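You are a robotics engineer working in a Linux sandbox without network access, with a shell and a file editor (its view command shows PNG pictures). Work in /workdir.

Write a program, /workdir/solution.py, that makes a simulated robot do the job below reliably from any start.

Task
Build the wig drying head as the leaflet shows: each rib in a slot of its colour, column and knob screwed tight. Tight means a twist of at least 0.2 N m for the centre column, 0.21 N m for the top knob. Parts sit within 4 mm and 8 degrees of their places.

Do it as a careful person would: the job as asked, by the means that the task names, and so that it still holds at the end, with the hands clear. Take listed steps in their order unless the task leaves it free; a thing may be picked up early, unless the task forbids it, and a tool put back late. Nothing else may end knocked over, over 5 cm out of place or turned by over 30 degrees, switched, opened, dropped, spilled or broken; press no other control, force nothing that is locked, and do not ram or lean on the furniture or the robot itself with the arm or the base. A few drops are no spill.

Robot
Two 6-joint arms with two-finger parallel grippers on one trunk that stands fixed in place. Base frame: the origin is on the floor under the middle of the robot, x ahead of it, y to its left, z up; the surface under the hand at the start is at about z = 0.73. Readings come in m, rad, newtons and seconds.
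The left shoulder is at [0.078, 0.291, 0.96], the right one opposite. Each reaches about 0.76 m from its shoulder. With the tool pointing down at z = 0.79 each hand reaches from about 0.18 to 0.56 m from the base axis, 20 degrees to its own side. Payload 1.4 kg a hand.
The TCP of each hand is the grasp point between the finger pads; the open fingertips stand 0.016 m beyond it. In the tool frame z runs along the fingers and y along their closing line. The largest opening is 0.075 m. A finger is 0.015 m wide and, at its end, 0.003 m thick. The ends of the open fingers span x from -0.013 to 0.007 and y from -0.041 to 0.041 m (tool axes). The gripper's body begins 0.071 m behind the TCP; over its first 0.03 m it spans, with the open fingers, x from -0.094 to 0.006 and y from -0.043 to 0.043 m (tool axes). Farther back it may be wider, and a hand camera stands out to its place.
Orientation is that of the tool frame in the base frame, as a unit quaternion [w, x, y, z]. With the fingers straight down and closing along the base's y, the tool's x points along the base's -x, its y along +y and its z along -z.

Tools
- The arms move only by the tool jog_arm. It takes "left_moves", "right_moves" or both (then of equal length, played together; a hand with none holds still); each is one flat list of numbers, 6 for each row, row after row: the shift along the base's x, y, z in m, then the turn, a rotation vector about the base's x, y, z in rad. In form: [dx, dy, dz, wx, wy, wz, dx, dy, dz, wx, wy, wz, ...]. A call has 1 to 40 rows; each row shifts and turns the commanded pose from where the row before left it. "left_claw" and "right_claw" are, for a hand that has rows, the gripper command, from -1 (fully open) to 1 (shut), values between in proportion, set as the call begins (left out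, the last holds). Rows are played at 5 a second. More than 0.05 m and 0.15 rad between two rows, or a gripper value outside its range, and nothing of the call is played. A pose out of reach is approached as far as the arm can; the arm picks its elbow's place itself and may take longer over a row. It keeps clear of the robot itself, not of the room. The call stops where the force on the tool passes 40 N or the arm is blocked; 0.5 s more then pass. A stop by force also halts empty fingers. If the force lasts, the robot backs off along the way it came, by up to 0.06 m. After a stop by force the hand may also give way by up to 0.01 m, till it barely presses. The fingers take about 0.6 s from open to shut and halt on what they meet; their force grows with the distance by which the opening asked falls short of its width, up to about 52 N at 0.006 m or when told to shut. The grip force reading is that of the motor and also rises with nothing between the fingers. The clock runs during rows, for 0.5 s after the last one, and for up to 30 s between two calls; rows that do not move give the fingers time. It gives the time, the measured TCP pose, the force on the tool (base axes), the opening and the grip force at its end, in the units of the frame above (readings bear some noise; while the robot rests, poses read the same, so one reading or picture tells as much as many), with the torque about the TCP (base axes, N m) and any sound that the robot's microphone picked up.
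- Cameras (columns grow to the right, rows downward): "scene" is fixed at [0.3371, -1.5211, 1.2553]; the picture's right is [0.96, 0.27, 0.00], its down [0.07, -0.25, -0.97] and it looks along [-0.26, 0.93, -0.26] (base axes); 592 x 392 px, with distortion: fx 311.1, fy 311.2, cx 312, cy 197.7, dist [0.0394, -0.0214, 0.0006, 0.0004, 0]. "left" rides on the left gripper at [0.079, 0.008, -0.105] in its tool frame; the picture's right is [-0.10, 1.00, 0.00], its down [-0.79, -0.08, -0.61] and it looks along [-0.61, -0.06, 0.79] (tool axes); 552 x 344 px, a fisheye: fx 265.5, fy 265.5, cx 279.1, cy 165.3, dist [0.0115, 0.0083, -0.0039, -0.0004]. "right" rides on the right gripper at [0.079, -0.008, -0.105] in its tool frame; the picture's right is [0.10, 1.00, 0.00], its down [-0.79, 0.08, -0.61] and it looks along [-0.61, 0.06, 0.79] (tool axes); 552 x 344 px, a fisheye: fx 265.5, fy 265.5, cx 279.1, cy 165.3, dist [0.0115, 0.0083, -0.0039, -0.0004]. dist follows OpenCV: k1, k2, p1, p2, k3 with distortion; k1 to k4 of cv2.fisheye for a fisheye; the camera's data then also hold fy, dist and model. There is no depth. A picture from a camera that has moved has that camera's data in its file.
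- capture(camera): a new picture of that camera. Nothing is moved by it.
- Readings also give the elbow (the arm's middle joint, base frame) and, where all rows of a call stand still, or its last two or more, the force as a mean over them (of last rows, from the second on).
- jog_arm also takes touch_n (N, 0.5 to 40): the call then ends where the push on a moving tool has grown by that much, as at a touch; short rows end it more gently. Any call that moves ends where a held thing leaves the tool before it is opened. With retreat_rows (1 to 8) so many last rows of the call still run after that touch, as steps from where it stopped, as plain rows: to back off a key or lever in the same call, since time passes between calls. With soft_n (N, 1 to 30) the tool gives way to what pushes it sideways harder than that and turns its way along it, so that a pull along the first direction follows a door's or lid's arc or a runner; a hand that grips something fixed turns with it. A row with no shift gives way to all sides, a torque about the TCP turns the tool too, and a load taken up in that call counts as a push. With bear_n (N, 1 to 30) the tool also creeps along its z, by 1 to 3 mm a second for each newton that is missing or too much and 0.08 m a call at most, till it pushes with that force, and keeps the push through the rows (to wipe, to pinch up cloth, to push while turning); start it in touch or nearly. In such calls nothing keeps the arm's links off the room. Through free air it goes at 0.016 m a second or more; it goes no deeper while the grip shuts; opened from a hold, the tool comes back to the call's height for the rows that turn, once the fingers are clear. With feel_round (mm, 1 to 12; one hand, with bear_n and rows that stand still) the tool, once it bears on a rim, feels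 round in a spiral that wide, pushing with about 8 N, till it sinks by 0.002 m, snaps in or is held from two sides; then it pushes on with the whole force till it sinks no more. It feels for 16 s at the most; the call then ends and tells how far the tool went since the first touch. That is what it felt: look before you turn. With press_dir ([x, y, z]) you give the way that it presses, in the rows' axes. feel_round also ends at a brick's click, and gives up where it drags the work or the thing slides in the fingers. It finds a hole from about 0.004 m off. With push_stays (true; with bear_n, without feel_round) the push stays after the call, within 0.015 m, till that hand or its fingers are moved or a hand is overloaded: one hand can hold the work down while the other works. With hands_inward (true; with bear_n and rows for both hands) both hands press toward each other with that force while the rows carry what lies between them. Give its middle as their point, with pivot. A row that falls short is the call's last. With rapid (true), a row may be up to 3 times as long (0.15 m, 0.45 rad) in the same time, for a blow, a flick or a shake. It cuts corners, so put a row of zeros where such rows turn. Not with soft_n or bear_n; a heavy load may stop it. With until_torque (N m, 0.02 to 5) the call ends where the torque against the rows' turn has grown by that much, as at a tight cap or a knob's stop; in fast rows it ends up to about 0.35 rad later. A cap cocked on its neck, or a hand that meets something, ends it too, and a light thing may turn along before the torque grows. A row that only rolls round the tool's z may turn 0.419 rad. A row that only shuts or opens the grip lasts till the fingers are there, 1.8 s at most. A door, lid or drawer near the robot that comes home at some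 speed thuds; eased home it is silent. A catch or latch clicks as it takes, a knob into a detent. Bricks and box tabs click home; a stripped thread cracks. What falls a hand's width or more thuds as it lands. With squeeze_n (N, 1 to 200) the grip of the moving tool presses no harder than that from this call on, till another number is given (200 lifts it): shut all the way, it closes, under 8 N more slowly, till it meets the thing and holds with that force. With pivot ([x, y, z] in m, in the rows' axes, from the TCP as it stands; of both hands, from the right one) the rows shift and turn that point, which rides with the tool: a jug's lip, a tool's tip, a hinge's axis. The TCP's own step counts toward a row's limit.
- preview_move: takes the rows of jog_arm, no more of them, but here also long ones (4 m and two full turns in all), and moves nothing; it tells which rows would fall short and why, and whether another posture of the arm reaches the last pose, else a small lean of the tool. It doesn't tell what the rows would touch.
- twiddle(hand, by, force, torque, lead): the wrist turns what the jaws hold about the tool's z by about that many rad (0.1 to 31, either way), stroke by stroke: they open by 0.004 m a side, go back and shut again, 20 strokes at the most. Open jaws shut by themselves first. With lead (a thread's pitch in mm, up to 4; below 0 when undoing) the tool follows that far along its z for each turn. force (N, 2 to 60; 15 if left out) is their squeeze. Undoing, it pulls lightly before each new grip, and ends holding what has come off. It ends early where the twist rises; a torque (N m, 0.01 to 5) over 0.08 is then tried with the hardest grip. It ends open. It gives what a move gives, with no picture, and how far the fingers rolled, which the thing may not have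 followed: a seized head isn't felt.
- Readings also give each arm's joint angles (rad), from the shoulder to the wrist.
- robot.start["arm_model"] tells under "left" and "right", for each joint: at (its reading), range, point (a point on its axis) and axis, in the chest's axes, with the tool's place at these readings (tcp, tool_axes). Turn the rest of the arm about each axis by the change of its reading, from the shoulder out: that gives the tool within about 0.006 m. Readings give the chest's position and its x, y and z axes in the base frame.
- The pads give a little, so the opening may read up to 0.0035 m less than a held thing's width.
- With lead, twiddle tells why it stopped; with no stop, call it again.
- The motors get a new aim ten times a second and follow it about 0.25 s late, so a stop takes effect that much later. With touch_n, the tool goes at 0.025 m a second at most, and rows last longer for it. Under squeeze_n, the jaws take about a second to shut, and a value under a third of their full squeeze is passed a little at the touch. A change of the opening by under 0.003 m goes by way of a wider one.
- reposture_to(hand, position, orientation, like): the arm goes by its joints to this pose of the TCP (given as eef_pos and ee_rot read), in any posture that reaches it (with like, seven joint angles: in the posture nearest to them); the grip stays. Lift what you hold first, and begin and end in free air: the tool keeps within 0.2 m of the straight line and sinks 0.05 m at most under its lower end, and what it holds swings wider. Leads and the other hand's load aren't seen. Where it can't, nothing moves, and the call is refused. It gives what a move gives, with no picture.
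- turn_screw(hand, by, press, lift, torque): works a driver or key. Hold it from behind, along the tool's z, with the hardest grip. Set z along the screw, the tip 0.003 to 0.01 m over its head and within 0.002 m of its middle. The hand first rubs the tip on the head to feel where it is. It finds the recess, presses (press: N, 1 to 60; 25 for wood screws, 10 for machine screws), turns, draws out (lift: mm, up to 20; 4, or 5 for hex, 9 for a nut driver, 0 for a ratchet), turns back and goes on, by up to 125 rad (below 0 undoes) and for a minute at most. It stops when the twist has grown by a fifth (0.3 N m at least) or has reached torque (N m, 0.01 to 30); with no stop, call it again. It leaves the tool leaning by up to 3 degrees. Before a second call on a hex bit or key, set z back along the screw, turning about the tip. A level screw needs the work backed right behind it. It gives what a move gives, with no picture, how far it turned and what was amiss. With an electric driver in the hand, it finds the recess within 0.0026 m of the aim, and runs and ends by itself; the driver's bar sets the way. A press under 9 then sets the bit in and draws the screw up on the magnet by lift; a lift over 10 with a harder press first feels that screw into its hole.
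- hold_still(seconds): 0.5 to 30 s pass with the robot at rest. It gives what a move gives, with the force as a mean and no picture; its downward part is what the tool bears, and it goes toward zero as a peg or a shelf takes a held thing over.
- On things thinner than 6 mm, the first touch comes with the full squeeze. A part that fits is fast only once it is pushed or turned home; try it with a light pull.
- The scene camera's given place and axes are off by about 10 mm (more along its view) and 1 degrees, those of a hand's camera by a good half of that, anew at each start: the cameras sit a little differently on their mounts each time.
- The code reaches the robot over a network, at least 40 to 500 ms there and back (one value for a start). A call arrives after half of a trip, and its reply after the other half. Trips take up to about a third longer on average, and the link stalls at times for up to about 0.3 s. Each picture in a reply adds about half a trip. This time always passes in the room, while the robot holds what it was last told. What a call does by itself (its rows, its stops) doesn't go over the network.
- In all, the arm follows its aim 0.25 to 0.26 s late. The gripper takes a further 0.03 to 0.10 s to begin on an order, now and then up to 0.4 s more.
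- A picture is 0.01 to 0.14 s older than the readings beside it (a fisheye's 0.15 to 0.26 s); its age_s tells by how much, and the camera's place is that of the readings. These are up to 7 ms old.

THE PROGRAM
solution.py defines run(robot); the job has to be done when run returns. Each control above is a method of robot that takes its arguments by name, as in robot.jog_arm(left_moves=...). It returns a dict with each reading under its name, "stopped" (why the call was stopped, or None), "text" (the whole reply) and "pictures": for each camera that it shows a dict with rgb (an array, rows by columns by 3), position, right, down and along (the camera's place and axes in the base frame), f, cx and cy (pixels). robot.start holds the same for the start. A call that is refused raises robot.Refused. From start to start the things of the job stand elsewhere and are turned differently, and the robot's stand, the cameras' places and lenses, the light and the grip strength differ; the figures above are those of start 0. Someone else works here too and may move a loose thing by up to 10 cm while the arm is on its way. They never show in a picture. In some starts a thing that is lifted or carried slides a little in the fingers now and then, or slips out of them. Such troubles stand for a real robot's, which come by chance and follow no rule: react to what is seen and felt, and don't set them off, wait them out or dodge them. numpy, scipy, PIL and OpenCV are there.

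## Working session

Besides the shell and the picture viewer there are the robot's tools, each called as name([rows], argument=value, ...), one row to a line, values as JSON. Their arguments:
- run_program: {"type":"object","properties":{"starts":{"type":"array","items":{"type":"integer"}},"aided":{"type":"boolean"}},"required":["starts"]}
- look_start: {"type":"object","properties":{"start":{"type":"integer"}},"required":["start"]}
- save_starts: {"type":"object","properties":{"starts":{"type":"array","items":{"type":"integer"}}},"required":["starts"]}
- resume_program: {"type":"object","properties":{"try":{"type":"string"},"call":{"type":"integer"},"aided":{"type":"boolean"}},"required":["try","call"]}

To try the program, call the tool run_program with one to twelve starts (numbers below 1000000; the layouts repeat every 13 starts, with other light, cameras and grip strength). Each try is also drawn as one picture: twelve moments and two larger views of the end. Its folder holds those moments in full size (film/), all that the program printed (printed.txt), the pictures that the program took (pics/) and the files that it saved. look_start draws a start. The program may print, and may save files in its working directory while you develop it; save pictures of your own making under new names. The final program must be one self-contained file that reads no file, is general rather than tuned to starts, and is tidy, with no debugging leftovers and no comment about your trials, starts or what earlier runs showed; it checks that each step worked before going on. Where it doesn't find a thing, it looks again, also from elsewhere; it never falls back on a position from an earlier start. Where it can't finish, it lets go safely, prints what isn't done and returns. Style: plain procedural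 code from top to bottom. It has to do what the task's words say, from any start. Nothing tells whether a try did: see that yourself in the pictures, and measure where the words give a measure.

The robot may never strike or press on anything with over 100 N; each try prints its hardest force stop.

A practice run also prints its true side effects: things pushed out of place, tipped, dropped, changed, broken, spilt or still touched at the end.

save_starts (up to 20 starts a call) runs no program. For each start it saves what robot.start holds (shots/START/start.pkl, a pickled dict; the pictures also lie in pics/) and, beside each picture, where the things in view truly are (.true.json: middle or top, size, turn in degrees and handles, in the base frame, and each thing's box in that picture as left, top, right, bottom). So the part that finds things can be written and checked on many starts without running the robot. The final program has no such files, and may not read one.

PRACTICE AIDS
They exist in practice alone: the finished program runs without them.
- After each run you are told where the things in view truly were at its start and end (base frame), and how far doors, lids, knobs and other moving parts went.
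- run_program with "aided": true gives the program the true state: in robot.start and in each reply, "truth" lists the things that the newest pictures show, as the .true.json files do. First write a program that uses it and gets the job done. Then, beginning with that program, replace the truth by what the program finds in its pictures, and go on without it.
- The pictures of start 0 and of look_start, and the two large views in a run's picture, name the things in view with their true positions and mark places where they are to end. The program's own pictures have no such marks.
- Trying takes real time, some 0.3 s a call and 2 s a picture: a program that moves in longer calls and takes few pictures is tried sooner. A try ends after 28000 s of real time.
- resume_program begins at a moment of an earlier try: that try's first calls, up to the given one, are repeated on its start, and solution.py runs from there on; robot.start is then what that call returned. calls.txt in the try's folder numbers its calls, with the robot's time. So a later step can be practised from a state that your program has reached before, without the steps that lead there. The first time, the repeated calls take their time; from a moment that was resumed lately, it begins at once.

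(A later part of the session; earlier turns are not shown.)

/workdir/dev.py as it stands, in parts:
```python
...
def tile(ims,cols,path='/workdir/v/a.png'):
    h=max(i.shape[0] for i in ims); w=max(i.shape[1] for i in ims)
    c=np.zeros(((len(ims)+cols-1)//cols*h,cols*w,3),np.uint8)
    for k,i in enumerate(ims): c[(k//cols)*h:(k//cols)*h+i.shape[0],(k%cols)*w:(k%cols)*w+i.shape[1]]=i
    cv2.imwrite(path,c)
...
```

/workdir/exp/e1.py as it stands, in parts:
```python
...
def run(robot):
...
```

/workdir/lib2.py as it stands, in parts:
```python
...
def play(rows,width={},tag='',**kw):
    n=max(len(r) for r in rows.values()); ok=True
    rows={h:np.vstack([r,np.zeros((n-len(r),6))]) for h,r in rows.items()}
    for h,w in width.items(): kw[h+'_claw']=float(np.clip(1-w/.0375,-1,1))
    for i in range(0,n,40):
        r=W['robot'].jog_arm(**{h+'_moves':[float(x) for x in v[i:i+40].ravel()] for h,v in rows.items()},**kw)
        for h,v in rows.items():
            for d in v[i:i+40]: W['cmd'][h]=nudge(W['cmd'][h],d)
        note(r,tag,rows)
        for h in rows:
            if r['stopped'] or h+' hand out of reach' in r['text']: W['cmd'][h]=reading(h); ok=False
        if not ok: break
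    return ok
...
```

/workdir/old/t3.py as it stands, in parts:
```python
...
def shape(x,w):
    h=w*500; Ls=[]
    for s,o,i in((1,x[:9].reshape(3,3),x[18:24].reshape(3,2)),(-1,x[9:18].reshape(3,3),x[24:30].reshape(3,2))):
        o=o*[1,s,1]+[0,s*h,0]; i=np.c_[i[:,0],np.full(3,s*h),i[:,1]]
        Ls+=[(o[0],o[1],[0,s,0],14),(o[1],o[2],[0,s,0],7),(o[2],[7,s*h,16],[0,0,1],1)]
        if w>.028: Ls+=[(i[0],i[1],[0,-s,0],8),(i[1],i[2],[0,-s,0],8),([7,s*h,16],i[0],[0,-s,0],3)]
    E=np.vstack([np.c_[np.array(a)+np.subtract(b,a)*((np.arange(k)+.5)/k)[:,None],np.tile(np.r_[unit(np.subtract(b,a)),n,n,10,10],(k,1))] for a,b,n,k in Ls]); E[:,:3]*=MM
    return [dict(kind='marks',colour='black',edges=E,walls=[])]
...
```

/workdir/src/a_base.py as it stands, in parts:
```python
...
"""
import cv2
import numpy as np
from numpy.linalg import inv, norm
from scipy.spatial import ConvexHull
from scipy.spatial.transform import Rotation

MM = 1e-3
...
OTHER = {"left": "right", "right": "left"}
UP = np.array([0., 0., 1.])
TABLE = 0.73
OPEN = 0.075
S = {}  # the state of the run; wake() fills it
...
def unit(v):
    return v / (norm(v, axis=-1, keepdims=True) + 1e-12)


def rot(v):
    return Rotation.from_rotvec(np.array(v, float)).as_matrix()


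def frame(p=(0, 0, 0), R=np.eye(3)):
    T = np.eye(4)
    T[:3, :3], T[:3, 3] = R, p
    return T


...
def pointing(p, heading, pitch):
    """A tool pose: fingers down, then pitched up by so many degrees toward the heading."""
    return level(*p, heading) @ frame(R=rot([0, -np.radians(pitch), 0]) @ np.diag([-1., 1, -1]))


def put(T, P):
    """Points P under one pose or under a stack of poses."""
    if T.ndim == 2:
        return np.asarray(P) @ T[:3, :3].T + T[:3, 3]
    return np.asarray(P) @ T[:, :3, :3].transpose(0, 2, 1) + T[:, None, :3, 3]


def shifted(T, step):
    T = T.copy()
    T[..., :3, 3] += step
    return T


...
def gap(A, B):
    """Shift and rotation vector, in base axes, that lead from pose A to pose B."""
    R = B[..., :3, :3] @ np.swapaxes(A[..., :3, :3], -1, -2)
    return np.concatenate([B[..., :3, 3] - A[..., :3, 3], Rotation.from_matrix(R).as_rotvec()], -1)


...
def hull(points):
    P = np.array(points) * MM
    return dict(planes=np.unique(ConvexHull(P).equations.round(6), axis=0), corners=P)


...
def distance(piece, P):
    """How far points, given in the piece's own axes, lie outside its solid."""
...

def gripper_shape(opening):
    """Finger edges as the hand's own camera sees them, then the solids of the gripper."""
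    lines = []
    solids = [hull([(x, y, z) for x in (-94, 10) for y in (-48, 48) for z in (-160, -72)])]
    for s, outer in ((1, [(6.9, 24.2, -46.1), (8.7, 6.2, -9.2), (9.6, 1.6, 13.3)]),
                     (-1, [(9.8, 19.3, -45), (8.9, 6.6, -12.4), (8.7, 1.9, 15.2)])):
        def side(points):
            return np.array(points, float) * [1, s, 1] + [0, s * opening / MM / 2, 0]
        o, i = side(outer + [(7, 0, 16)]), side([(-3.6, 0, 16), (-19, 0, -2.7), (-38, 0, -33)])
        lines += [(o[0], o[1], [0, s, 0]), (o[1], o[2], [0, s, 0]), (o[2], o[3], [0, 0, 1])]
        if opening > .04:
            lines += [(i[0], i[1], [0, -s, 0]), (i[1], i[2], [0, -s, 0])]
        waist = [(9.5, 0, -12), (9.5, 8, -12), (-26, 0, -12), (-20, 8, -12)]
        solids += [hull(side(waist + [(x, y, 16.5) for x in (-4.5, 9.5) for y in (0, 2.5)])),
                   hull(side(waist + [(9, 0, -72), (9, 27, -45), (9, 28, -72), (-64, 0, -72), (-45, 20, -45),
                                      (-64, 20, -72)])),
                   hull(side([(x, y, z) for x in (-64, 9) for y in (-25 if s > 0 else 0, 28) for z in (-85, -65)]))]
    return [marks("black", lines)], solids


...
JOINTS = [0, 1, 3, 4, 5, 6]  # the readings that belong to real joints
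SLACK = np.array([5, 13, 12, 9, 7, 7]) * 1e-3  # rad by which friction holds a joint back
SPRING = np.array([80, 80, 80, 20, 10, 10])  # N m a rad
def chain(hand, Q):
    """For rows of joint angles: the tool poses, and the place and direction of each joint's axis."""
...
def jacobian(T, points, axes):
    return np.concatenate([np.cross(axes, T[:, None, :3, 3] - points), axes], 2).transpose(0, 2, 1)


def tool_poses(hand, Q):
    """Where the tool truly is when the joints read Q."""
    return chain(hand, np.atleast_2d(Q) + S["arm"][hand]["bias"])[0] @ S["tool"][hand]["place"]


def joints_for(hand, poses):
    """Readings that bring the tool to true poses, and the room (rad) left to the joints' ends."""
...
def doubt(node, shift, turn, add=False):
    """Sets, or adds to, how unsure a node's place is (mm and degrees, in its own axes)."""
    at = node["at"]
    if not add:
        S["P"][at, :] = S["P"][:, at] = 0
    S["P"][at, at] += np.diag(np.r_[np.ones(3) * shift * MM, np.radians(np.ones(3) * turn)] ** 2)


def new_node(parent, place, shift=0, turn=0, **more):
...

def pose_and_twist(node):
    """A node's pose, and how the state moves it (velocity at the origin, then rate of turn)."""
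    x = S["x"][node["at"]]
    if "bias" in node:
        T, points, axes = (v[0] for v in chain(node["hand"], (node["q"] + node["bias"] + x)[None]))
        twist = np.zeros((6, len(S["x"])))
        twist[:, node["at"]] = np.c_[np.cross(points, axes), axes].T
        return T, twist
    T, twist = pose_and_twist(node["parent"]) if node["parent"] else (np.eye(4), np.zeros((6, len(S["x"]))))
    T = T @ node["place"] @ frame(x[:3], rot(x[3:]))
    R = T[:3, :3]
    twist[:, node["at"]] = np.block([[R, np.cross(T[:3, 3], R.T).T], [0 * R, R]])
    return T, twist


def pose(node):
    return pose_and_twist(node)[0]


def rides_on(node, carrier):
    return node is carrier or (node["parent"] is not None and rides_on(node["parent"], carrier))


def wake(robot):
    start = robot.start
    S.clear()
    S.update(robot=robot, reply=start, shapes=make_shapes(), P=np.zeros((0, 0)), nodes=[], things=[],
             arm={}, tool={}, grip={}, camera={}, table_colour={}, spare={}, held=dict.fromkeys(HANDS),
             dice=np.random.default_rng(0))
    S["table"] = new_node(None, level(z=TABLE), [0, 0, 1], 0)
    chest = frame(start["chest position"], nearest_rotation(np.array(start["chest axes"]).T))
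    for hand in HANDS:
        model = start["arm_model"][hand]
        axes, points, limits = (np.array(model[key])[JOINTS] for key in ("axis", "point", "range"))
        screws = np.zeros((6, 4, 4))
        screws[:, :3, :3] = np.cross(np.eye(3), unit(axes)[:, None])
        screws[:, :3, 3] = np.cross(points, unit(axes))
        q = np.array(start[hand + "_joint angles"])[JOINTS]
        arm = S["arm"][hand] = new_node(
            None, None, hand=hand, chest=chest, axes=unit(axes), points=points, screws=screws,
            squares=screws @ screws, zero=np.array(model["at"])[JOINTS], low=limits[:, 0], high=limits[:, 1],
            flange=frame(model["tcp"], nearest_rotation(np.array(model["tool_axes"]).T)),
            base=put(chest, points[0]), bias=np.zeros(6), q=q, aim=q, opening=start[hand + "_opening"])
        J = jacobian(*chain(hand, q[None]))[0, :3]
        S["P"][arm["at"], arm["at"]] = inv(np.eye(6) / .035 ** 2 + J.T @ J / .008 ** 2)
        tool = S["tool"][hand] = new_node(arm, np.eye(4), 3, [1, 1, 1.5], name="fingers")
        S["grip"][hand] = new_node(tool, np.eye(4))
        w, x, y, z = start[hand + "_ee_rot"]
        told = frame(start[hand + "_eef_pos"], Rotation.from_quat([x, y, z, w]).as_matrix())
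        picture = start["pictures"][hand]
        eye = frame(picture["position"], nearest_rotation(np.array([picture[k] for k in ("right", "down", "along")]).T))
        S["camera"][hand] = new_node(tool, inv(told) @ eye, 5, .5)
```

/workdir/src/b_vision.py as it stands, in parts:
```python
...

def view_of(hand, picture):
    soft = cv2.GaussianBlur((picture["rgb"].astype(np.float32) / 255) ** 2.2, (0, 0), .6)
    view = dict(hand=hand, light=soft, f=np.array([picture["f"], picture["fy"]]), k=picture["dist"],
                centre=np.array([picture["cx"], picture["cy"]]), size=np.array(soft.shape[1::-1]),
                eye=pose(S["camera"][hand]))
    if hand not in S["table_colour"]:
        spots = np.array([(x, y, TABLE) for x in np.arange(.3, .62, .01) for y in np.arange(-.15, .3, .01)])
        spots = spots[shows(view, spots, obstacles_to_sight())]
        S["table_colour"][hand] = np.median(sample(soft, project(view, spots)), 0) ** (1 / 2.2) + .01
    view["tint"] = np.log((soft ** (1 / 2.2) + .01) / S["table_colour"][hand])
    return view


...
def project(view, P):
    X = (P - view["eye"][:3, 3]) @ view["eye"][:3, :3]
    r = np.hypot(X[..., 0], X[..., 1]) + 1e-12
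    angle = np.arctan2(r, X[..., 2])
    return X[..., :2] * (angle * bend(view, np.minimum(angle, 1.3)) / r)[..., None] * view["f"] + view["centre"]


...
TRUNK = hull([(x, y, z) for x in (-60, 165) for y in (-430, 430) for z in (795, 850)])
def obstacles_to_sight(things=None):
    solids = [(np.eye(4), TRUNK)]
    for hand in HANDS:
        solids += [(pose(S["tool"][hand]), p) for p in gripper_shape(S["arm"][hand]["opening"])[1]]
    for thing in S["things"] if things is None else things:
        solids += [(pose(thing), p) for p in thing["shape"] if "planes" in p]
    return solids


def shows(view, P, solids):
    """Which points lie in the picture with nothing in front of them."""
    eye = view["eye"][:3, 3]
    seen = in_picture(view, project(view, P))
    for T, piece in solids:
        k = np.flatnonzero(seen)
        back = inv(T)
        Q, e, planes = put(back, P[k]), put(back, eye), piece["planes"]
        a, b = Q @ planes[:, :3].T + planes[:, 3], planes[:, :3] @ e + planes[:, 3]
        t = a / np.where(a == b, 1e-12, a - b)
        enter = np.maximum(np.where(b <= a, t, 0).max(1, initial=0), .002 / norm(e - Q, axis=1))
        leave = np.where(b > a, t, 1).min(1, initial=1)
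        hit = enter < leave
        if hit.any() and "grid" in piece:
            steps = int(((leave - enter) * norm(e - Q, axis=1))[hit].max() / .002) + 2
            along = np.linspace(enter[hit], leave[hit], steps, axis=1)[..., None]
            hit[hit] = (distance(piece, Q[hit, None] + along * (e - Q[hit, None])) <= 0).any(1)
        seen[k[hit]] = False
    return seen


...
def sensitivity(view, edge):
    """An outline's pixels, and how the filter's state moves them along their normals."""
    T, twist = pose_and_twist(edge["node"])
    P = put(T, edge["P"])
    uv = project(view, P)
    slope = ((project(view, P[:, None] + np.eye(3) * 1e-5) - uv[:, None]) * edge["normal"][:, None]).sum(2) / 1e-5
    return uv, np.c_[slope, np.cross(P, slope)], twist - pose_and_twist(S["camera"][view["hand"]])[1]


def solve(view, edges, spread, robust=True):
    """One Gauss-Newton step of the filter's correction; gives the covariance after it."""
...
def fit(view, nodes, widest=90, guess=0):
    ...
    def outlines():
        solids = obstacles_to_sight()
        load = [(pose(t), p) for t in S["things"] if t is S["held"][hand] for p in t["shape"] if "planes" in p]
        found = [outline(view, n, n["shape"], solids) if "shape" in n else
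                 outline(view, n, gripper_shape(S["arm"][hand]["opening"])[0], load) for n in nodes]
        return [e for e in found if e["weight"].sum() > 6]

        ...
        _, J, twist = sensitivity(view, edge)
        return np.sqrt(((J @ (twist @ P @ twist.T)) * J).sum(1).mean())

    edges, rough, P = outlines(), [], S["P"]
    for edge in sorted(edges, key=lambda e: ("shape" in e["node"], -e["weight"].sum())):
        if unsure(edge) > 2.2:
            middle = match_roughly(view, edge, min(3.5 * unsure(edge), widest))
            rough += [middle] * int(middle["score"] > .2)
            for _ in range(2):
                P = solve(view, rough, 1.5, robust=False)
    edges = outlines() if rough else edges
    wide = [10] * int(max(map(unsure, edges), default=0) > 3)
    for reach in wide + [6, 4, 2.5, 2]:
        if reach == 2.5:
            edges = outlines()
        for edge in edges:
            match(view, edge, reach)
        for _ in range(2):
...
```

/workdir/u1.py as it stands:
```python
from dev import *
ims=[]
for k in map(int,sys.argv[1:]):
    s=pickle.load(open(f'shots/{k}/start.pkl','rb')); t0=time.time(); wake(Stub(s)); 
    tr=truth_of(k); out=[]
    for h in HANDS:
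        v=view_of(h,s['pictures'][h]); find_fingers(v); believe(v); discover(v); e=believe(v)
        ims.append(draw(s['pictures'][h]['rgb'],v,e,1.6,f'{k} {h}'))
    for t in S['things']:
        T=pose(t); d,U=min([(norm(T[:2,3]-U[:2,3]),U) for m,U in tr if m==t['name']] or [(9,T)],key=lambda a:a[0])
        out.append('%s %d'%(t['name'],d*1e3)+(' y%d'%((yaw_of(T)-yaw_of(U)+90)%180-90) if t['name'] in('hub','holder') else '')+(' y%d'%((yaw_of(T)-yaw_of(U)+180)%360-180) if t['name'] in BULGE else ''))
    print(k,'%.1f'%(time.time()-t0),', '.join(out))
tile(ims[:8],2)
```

```bash
cd /workdir; cat > src/d_motion.py <<'E'


# ---------------------------------------------------------------- keeping clear

class Trouble(Exception):
    """A step did not work out."""


def skin(corners, spacing):
    """Points all over the surface of a convex hull."""
    points = []
    for a, b, c in corners[ConvexHull(corners).simplices]:
        n = int(max(norm(a - b), norm(b - c), norm(a - c)) / spacing) + 1
        points += [(i * a + j * b + (n - i - j) * c) / n for i in range(n + 1) for j in range(n + 1 - i)]
    points = np.vstack([corners, points])
    return points[np.unique(np.round(points / spacing), axis=0, return_index=True)[1]]


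@lru_cache(None)
def gripper_skin(opening_mm, fine):
    spacings = np.array([20] + [4, 10, 16] * 2) * MM * (1 if fine else 2)
    return np.vstack([skin(piece["corners"], spacing)
                      for piece, spacing in zip(gripper_shape(opening_mm * MM)[1], spacings)])


def load_of(hand):
    """The outline points of what a hand holds, in its tool axes."""
    held = S["held"][hand]
    back = inv(pose(S["tool"][hand]))
    return np.vstack([np.zeros((0, 3))] + [put(back @ pose(t), piece["edges"][::3, :3]) for t in S["things"]
                                           if held is not None and rides_on(t, held) for piece in t["shape"]])


def body(hand, Q, opening, load, fine=False):
    """Spheres (centres for each row of Q, radii) that cover an arm: upper arm, forearm, hand and load."""
    T, joints, _ = chain(hand, np.atleast_2d(Q) + S["arm"][hand]["bias"])
    T = T @ S["tool"][hand]["place"]
    links = [joints[:, 0] - UP * .03, joints[:, 0] + UP * .02]
    links += [joints[:, k] + (joints[:, k + 1] - joints[:, k]) * share
              for k, n in ((1, 7), (2, 7), (3, 2), (4, 1)) for share in np.arange(n) / n]
    camera = [(0, 0, -.16), (.04, 0, -.14), (.081, .008 if hand == "left" else -.008, -.11)]
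    points = np.vstack([camera, gripper_skin(round(opening / MM), fine), load])
    radii = np.r_[[.045] * 2, [.04] * 7, [.048] * 7, [.038] * 3, .03, .03, .024, np.zeros(len(points) - 3)]
    return np.concatenate([np.stack(links, 1), put(T, points)], 1), radii


def gaps_to_things(centres, radii, things):
    gaps = np.full(centres.shape[:2], .06)
    flat = centres.reshape(-1, 3)
    low = np.flatnonzero(flat[:, 2] < TABLE + .31)
    for thing in things:
        T = pose(thing)
        k = low[np.abs(flat[low, 0] - T[0, 3]) < .18]
        k = k[np.abs(flat[k, 1] - T[1, 3]) < .18]
        P = put(inv(T), flat[k])
        for piece in (p for p in thing["shape"] if "grid" in p):
            margin = .035 + radii[k % len(radii), None]
            near = ((P > piece["corners"].min(0) - margin) & (P < piece["corners"].max(0) + margin)).all(1)
            gaps.flat[k[near]] = np.minimum(gaps.flat[k[near]], distance(piece, P[near]) - radii[k[near] % len(radii)])
    return gaps.min(1)


def gaps_to_robot(hand, centres, radii, rival=None):
    """Gaps to the trunk, the arm's own upper part and the other arm at the readings in rival."""
    ahead, own = centres[:, 19:], radii[19:]
    plate = norm(np.maximum(np.abs(ahead - [0, 0, .83]) - [.165, .43, .027], 0), axis=-1) - own
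    gaps = [plate.min(1), (np.hypot(centres[..., 0], centres[..., 1]) - radii - .05).min(1)]
    gaps += [(norm(ahead[:, :60] - centres[:, k:k + 1], axis=-1) - own[:60] - radii[k]).min(1) for k in (0, 1, 3, 5)]
    if rival is not None:
        other = OTHER[hand]
        points, sizes = body(other, rival, S["arm"][other]["opening"], load_of(other))
        sizes = np.append(np.tile(sizes, len(points)), 0)
        far, k = cKDTree(points.reshape(-1, 3)).query(centres, distance_upper_bound=.14)
        gaps.append((far - sizes[k] - radii - .012).min(1))
    return np.min(gaps, 0)


def clearance(hand, Q, opening=None, load=None, skip=(), rival=None, fine=False):
    """For each row of Q, the gaps to the table, to the things that are not skipped and to the robot."""
    opening = S["arm"][hand]["opening"] if opening is None else opening
    centres, radii = body(hand, Q, opening, load_of(hand) if load is None else load, fine)
    things = [t for t in S["things"] if not any(rides_on(t, s) for s in [*skip, *S["tool"].values()])]
    return np.c_[(centres[:, 2:, 2] - radii[2:]).min(1) - TABLE, gaps_to_things(centres, radii, things),
                 gaps_to_robot(hand, centres, radii, rival)]


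# ---------------------------------------------------------------- moving

def note(reply):
    """Takes in a reply's readings. The tool's pose reads finer than the joints do, so both are used."""
    S["reply"] = reply
    for hand, arm in S["arm"].items():
        q = np.array(reply[hand + "_joint angles"])[JOINTS]
        T, points, axes = chain(hand, q[None])
        weight = np.array([8, 8, 8, .7, .7, .7])
        J = jacobian(T, points, axes)[0] * weight[:, None]
        q += np.linalg.solve(J.T @ J + np.eye(6), J.T @ (gap(T[0], told_pose(reply, hand)) * weight))
        change = np.abs(q - arm["q"]).max()
        if change > .002:
            doubt(S["tool"][hand], min(.4 + 4 * change, 1.5), min(.06 + .6 * change, .25), add=True)
            if S["held"][hand] is not None:
                doubt(S["held"][hand], .15, .15, add=True)
        arm.update(q=q, opening=reply[hand + "_opening"])


def rows_between(hand, aims, speed):
    """Rows for jog_arm that follow straight lines in joint space."""
    fine = np.vstack([np.linspace(a, b, 25) for a, b in zip(aims, aims[1:])])
    T = chain(hand, fine)[0]
    steps = gap(T[:-1], T[1:])
    length = np.maximum(norm(steps[:, :3], axis=1) / .048, norm(steps[:, 3:], axis=1) / .145)
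    time = np.r_[0, np.cumsum(length / speed + 1e-9)]
    ticks = np.linspace(0, time[-1], int(time[-1]) + 2)
    T = chain(hand, np.array([np.interp(ticks, time, q) for q in fine.T]).T)[0]
    return gap(T[:-1], T[1:])


def let_rest(hand):
    """Notes that the robot has set the hand's command to where the hand is."""
    arm = S["arm"][hand]
    arm.update(aim=arm["q"], goal=arm["q"], lead=np.zeros(6))


def play(hand, rows, opening=None, **options):
    if opening is not None:
        options[hand + "_claw"] = float(np.clip(1 - 2 * opening / OPEN, -1, 1))
    for first in range(0, len(rows), 40):
        reply = S["robot"].jog_arm(**{hand + "_moves": rows[first:first + 40].ravel().tolist()}, **options)
        note(reply)
        if reply["stopped"] or hand + " hand out of reach" in reply["text"]:
            let_rest(hand)
            raise Trouble(f"the {hand} hand was stopped: {reply['stopped'] or 'out of reach'}")


def drive(hand, Q, speed=1, opening=None, lift=0, pause=(), check=False):
    """Leads the joints through the readings Q, aiming ahead by their slack and against a weight of lift newtons."""
    arm = S["arm"][hand]
    rows, aim, last, lead = [], arm["aim"], arm["q"], arm["lead"]
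    for k, q in enumerate(Q):
        lead = np.where(np.abs(q - last) > .001, np.sign(q - last) * SLACK, lead)
        ahead = lead + arm["trim"] + lift * jacobian(*chain(hand, q[None]))[0, 2] / SPRING
        early = aim + (lead - arm["lead"]) * (k == 0) + (q - last) * .1
        rows += [rows_between(hand, [aim, early, q + ahead], speed), np.zeros((int(k in pause), 6))]
        aim, last = q + ahead, q
    rows = np.vstack(rows)
    if check and "fall short" in S["robot"].preview_move(**{hand + "_moves": rows[:40].ravel().tolist()})["text"]:
        raise Trouble(f"the {hand} arm cannot go that way")
    arm.update(aim=aim, goal=last, lead=lead)
    play(hand, rows, opening)


def reachable(hand, poses):
    Q, room = joints_for(hand, poses)
    if room.min() < 0:
        raise Trouble(f"out of the {hand} arm's reach")
    return Q


def glide(hand, poses, speed=.4, **options):
    """Leads the tool along straight lines through true poses."""
    way, last = [], pose(S["tool"][hand])
    for T in poses:
        step = gap(last, T)
        n = int(max(norm(step[:3]) / .025, norm(step[3:]) / .15)) + 1
        way += [frame(last[:3, 3] + step[:3] * s, rot(step[3:] * s) @ last[:3, :3]) for s in np.arange(1, n + 1) / n]
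        last = T
    drive(hand, reachable(hand, way), speed, **options)


def settle(hand, goal, onward=-UP):
    """Brings the tool to a true pose, with every joint already moving the way that it will go on."""
    q, on = reachable(hand, [goal, shifted(goal, onward * .005)])
    arm = S["arm"][hand]
    back = np.where(on < q, -1, 1) * .007 + (on - q) * .7
    drive(hand, [q - back, q - back / 2, q], .5, pause=[0])
    arm["trim"] = np.clip(arm["trim"] + .7 * (q - arm["q"]), -.03, .03)


def set_fingers(hand, opening):
    play(hand, np.zeros((1, 6)), opening)


def find_way(hand, goal, opening):
    """Readings to pass through on a clear way to the goal: the shortest over a set of random via points."""
    arm = S["arm"][hand]
    start, load, rival = arm["q"], load_of(hand), S["arm"][OTHER[hand]]["q"]
    lever = np.array([.45, .45, .35, .2, .15, .1])
    ends = np.array([start, goal])

    def gaps(Q):
        return clearance(hand, Q, max(opening, arm["opening"]), load, rival=rival) + [0, 0, .012]

    at_ends = gaps(ends)

    def clear(Q):
        apart = norm((Q[:, None] - ends) * lever, axis=-1)[..., None]
        needed = np.minimum(.024, (at_ends - .003 + .25 * apart).min(1))
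        T = tool_poses(hand, Q)
        out = np.hypot(T[:, 0, 3] + .1, T[:, 1, 3] * .7)
        bound = np.hypot(*((tool_poses(hand, ends)[:, :2, 3] + [.1, 0]) * [1, .7]).T).max()
        return (gaps(Q) >= needed).all(1) & (out < max(bound + .02, .66))

    nodes, blocked, passed = ends, set(), set()
    for spread in (0, .04, .08, .15, .25):
        if spread:
            share = S["dice"].choice([0, 0, 1, 1, .3, .5, .7], (50, 1))
            vias = start + (goal - start) * share + S["dice"].normal(0, spread, (50, 6)) * [1, 1, 1.5, 2, 1, 2]
            vias[:, 1] -= S["dice"].uniform(0, .5, 50)
            vias = np.clip(vias, arm["low"] + .08, arm["high"] - .08)
            nodes = np.vstack([nodes, vias[clear(vias) & (vias[:, 2] > .55)]])
        for _ in range(25):
            lengths = norm((nodes[:, None] - nodes) * lever, axis=-1) + .03
            for i, j in blocked:
                lengths[i, j] = lengths[j, i] = 0
            before = dijkstra(lengths, indices=1, return_predecessors=True)[1]
            if before[0] < 0:
                break
            way = [0]
            while way[-1] != 1:
                way.append(before[way[-1]])
            for i, j in zip(way, way[1:]):
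                if (i, j) not in passed and not clear(np.linspace(nodes[i], nodes[j], int(lengths[i, j] / .015))).all():
                    blocked.add((i, j))
                    break
                passed.add((i, j))
            else:
                return nodes[way[1:]]
    raise Trouble(f"no clear way for the {hand} hand")


def travel(hand, goal, opening=None):
    arm = S["arm"][hand]
    way = find_way(hand, goal, arm["opening"] if opening is None else opening)
    arm["trim"] = arm["trim"] * .6
    drive(hand, way, opening=opening, pause=range(len(way)), check=True)


def rest(hand):
    side = 1 if hand == "left" else -1
    travel(hand, reachable(hand, pointing([.3, .32 * side, 1.02], 0, 10))[0])


def make_room(hand, Q):
    """Sends the other hand to its rest if it is near any of these readings of the hand."""
    if clearance(hand, Q, rival=S["arm"][OTHER[hand]]["q"])[:, 2].min() < min(.035, clearance(hand, Q)[:, 2].min()):
        rest(OTHER[hand])


def viewpoints(hand, focus, nearest, farthest, rival=None, lowest=TABLE):
    """Clear readings from which the hand's camera looks at the focus past the fingers, nearest first."""
    arm, dice = S["arm"][hand], S["dice"]
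    bearing = np.degrees(np.arctan2(*(focus - arm["base"])[1::-1]))
    poses = np.array([pointing([0, 0, 0], bearing + heading, pitch)
                      for heading, pitch in dice.uniform([-120, -20], [120, 70], (400, 2))])
    sight = unit(dice.uniform([-.42, -.15, 1], [-.1, .15, 1], (400, 3))) * dice.uniform(nearest, farthest, (400, 1))
    poses[:, :3, 3] = focus - (poses[:, :3, :3] @ (sight + S["camera"][hand]["place"][:3, 3])[..., None])[..., 0]
    poses = poses[(poses[:, 2, 3] > lowest) & (np.hypot(poses[:, 0, 3] + .1, poses[:, 1, 3] * .7) < .66)]
    Q, room = joints_for(hand, poses)
    Q = Q[room > .08]
    Q = Q[np.argsort(np.abs(Q - arm["q"]).max(1))][:120]
    others = np.vstack([S["arm"][OTHER[hand]]["q"]] + ([] if rival is None else list(rival)))
    return Q[(clearance(hand, Q, OPEN, rival=others) > [.03, .03, .02]).all(1)] if len(Q) else Q
E
python3 - <<'E'
s=open('/workdir/src/a_base.py').read()
s=s.replace('''import cv2
import numpy as np
from numpy.linalg import inv, norm
from scipy.spatial import ConvexHull
''','''from functools import lru_cache

import cv2
import numpy as np
from numpy.linalg import inv, norm
from scipy.sparse.csgraph import dijkstra
from scipy.spatial import ConvexHull, cKDTree
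''')
s=s.replace('''        w, x, y, z = start[hand + "_ee_rot"]
        told = frame(start[hand + "_eef_pos"], Rotation.from_quat([x, y, z, w]).as_matrix())
''','')
s=s.replace("inv(told) @ eye","inv(told_pose(start, hand)) @ eye")
s=s.replace('''def wake(robot):''','''def told_pose(reply, hand):
    w, x, y, z = reply[hand + "_ee_rot"]
    return frame(reply[hand + "_eef_pos"], Rotation.from_quat([x, y, z, w]).as_matrix())


def wake(robot):''')
s=s.replace('''q=q, aim=q, opening=start[hand + "_opening"])''','''q=q, aim=q, goal=q, lead=np.zeros(6), trim=np.zeros(6),
            opening=start[hand + "_opening"])''')
s=s.replace('''        S["grip"][hand] = new_node(tool, np.eye(4))\n''','').replace(" grip={},","")
s=s.replace('''        S["camera"][hand] = new_node(tool, inv(told_pose(start, hand)) @ eye, 5, .5)''','''        S["camera"][hand] = new_node(tool, inv(told_pose(start, hand)) @ eye, 5, .5)
        S["lens"][hand] = dict(hand=hand, f=np.array([picture["f"], picture["fy"]]), k=picture["dist"],
                               centre=np.array([picture["cx"], picture["cy"]]),
                               size=np.array(picture["rgb"].shape[1::-1]))''').replace("camera={},","camera={}, lens={},")
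s=s.replace("def gripper_shape(opening):",'def gripper_shape(opening):')
open('/workdir/src/a_base.py','w').write(s)
s=open('/workdir/src/b_vision.py').read()
old=s[s.index('def view_of('):s.index('    if hand not in S["table_colour"]')]
s=s.replace(old,'''def blind_view(hand):
    """A hand camera's view as the filter expects it, without a picture."""
    return dict(S["lens"][hand], eye=pose(S["camera"][hand]))


def view_of(hand, picture):
    soft = cv2.GaussianBlur((picture["rgb"].astype(np.float32) / 255) ** 2.2, (0, 0), .6)
    view = dict(blind_view(hand), light=soft)
''')
open('/workdir/src/b_vision.py','w').write(s)
E
python3 - <<'E'
import cProfile,pstats,sys
sys.argv=['u1.py','11']
cProfile.run(open('u1.py').read(),'/tmp/p')
pstats.Stats('/tmp/p').sort_stats('cumtime').print_stats(28)
E
```

```text
11 12.1 foot 2, dish 1, holder 3 y0, sleeve 2, knob 1, purple 6 y0, pink 5 y0, yellow 5 y0, purple 5 y0, hub 1 y0, column 1, crown 3
Mon Dec 21 18:07:20 2026    /tmp/p

         4955384 function calls (4510411 primitive calls) in 13.320 seconds

   Ordered by: cumulative time
   List reduced from 2426 to 28 due to restriction <28>

   ncalls  tottime  percall  cumtime  percall filename:lineno(function)
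    422/1    0.007    0.000   13.322   13.322 {built-in method builtins.exec}
       31    0.015    0.000    7.966    0.257 /workdir/src/b_vision.py:222(fit)
        2    0.001    0.000    7.281    3.641 /workdir/src/c_find.py:110(discover)
       13    0.006    0.000    4.834    0.372 /workdir/src/c_find.py:73(claim)
15926/7067    0.501    0.000    4.543    0.001 /workdir/src/a_base.py:304(pose_and_twist)
       86    0.005    0.000    4.035    0.047 /workdir/src/b_vision.py:228(outlines)
     5147    0.009    0.000    3.118    0.001 /workdir/src/a_base.py:319(pose)
17251/11457    0.011    0.000    3.117    0.000 {built-in method builtins.max}
      114    0.008    0.000    2.503    0.022 /workdir/src/b_vision.py:78(obstacles_to_sight)
        4    0.000    0.000    2.428    0.607 /workdir/src/b_vision.py:287(believe)
      311    1.005    0.003    2.299    0.007 /workdir/src/b_vision.py:87(shows)
      362    0.145    0.000    2.276    0.006 /workdir/src/b_vision.py:204(solve)
       13    0.302    0.023    2.102    0.162 /workdir/src/c_find.py:17(spot)
      285    0.105    0.000    2.058    0.007 /workdir/src/b_vision.py:114(outline)
        2    0.000    0.000    2.024    1.012 /workdir/src/b_vision.py:279(find_fingers)
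       12    0.000    0.000    2.021    0.168 /workdir/src/b_vision.py:284(<genexpr>)
      960    0.055    0.000    1.874    0.002 /workdir/src/b_vision.py:195(sensitivity)
      272    0.015    0.000    1.241    0.005 /workdir/src/a_base.py:199(gripper_shape)
    526/1    0.006    0.000    1.152    1.152 <frozen importlib._bootstrap>:1349(_find_and_load)
    525/1    0.004    0.000    1.152    1.152 <frozen importlib._bootstrap>:1304(_find_and_load_unlocked)
    504/1    0.003    0.000    1.152    1.152 <frozen importlib._bootstrap>:911(_load_unlocked)
    403/1    0.002    0.000    1.152    1.152 <frozen importlib._bootstrap_external>:1017(exec_module)
   1241/3    0.003    0.000    1.152    0.384 <frozen importlib._bootstrap>:480(_call_with_frames_removed)
        1    0.001    0.001    1.150    1.150 /workdir/dev.py:1(<module>)
        1    0.000    0.000    1.110    1.110 /workdir/src/a_base.py:1(<module>)
     1010    0.011    0.000    1.085    0.001 {built-in method builtins.sum}
```

```bash
cd /workdir; python3 - <<'E'
s=open('/workdir/src/a_base.py').read()
s=s.replace('''    return Rotation.from_rotvec(np.array(v, float)).as_matrix()
''','''    return cv2.Rodrigues(np.array(v, float))[0]


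def cross(a, b):
    return a[..., [1, 2, 0]] * b[..., [2, 0, 1]] - a[..., [2, 0, 1]] * b[..., [1, 2, 0]]
''')
old=s[s.index('def pose_and_twist'):s.index('def rides_on')]
new='''def arm_state(arm):
    q = arm["q"] + arm["bias"] + S["x"][arm["at"]]
    if not np.array_equal(q, arm.get("solved")):
        T, points, axes = (v[0] for v in chain(arm["hand"], q[None]))
        arm.update(solved=q, state=(T, np.c_[cross(points, axes), axes].T))
    return arm["state"]


def pose(node):
    if "bias" in node:
        return arm_state(node)[0]
    x = S["x"][node["at"]]
    T = node["place"] @ frame(x[:3], rot(x[3:])) if x.any() else node["place"]
    return pose(node["parent"]) @ T if node["parent"] else T


def twist_of(node):
    """How the filter's state moves a node: the velocity at the origin, then the rate of turn."""
    twist = twist_of(node["parent"]) if node["parent"] else np.zeros((6, len(S["x"])))
    own = twist[:, node["at"]]
    if "bias" in node:
        own[:] = arm_state(node)[1]
    else:
        T = pose(node)
        own[:3, :3] = own[3:, 3:] = T[:3, :3]
        own[:3, 3:] = cross(T[:3, 3], T[:3, :3].T).T
    return twist


'''
s=s.replace(old,new).replace('np.cross(','cross(')
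s=s.replace('''    return dict(planes=np.unique(ConvexHull(P).equations.round(6), axis=0), corners=P)''','''    middle = (P.min(0) + P.max(0)) / 2
    return dict(planes=np.unique(ConvexHull(P).equations.round(6), axis=0), corners=P, middle=middle,
                radius=norm(P - middle, axis=1).max() * 1.03)''')
s=s.replace('''def gripper_shape(opening):
    """Finger edges as the hand's own camera sees them, then the solids of the gripper."""''','''@lru_cache(None)
def gripper_shape(opening):
    """Finger edges as the hand's own camera sees them, then the solids of the gripper."""''')
s=s.replace('opening=start[hand + "_opening"])','opening=round(start[hand + "_opening"], 4))')
open('/workdir/src/a_base.py','w').write(s)
s=open('/workdir/src/b_vision.py').read()
s=s.replace('''    for T, piece in solids:
        k = np.flatnonzero(seen)
        back = inv(T)
''','''    middles = np.array([put(T, piece["middle"]) for T, piece in solids]) - eye
    radii = np.array([piece["radius"] for _, piece in solids])
    ahead = np.clip(unit(P - eye) @ middles.T, 0, norm(P - eye, axis=1)[:, None])
    close = (middles ** 2).sum(1) - 2 * ahead * (unit(P - eye) @ middles.T) + ahead ** 2 < radii ** 2
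    for (T, piece), near in zip(solids, close.T):
        k = np.flatnonzero(seen & near)
        if not len(k):
            continue
        back = inv(T)
''')
s=s.replace('''    T, twist = pose_and_twist(edge["node"])
    P = put(T, edge["P"])
    uv = project(view, P)
    slope = ((project(view, P[:, None] + np.eye(3) * 1e-5) - uv[:, None]) * edge["normal"][:, None]).sum(2) / 1e-5
    return uv, np.c_[slope, np.cross(P, slope)], twist - pose_and_twist(S["camera"][view["hand"]])[1]''','''    P = put(pose(edge["node"]), edge["P"])
    uv = project(view, P)
    if "slope" not in edge:
        slope = ((project(view, P[:, None] + np.eye(3) * 1e-5) - uv[:, None]) * edge["normal"][:, None]).sum(2) / 1e-5
        edge.update(slope=np.c_[slope, cross(P, slope)], twist=twist_of(edge["node"]) - twist_of(S["camera"][view["hand"]]))
    return uv, edge["slope"], edge["twist"]''')
s=s.replace('''            for _ in range(2):
                P = solve(view, rough, 1.5, robust=False)''','''            P = solve(view, rough, 1.5, robust=False)''')
s=s.replace('''        solids = obstacles_to_sight()
        load = [(pose(t), p) for t in S["things"] if t is S["held"][hand] for p in t["shape"] if "planes" in p]
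''','''        solids = obstacles_to_sight()
        load = [(np.eye(4), TRUNK)] + [(pose(t), t["shape"][0]) for t in S["things"] if t is S["held"][hand]]
''')
s=s.replace('''        solids += [(pose(S["tool"][hand]), p) for p in gripper_shape(S["arm"][hand]["opening"])[1]]''','''        T = pose(S["tool"][hand])
        solids += [(T, p) for p in gripper_shape(S["arm"][hand]["opening"])[1]]''')
open('/workdir/src/b_vision.py','w').write(s)
s=open('/workdir/src/d_motion.py').read()
s=s.replace('opening=reply[hand + "_opening"])','opening=round(reply[hand + "_opening"], 4))')
open('/workdir/src/d_motion.py','w').write(s)
E
python3 - <<'E'
import cProfile,pstats,sys
sys.argv=['u1.py','11']
cProfile.run(open('u1.py').read(),'/tmp/p')
pstats.Stats('/tmp/p').sort_stats('tottime').print_stats(14)
E
python3 u1.py 11 12 2
```

```text
11 4.4 foot 2, dish 1, holder 3 y0, sleeve 2, knob 2, purple 6 y0, pink 5 y0, yellow 5 y0, purple 5 y0, hub 1 y0, column 1, crown 3
Mon Dec 21 18:07:46 2026    /tmp/p

         1195753 function calls (1173210 primitive calls) in 5.130 seconds

   Ordered by: internal time
   List reduced from 2419 to 14 due to restriction <14>

   ncalls  tottime  percall  cumtime  percall filename:lineno(function)
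    30665    0.429    0.000    0.429    0.000 {method 'reduce' of 'numpy.ufunc' objects}
       13    0.292    0.022    1.207    0.093 /workdir/src/c_find.py:17(spot)
     4254    0.286    0.000    0.479    0.000 /workdir/src/b_vision.py:29(project)
     3426    0.267    0.000    0.267    0.000 {remap}
      311    0.220    0.001    0.642    0.002 /workdir/src/b_vision.py:88(shows)
       64    0.158    0.002    0.428    0.007 /workdir/src/b_vision.py:164(filling)
      427    0.118    0.000    0.118    0.000 {method 'argmax' of 'numpy.ndarray' objects}
      323    0.108    0.000    0.457    0.001 /workdir/src/b_vision.py:185(match)
      322    0.107    0.000    0.650    0.002 /workdir/src/b_vision.py:212(solve)
      579    0.107    0.000    0.318    0.001 /workdir/src/b_vision.py:155(own_colour)
    12783    0.106    0.000    0.109    0.000 /workdir/src/a_base.py:60(put)
      285    0.095    0.000    0.881    0.003 /workdir/src/b_vision.py:121(outline)


11 5.0 foot 2, dish 1, holder 3 y0, sleeve 2, knob 2, purple 6 y0, pink 5 y0, yellow 5 y0, purple 5 y0, hub 1 y0, column 1, crown 3
12 3.6 foot 3, dish 5, hub 3 y0, holder 4 y0, sleeve 3, knob 4, yellow 4 y0, purple 4 y0, pink 4 y0, purple 5 y0
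2 4.4 foot 6, dish 6, hub 7 y-1, sleeve 2, knob 2, holder 535 y14, holder 3 y0, purple 5 y0, yellow 6 y0, purple 6 y0, pink 7 y0, purple 0 y0, yellow 1 y0, pink 0 y0, purple 0 y0
```

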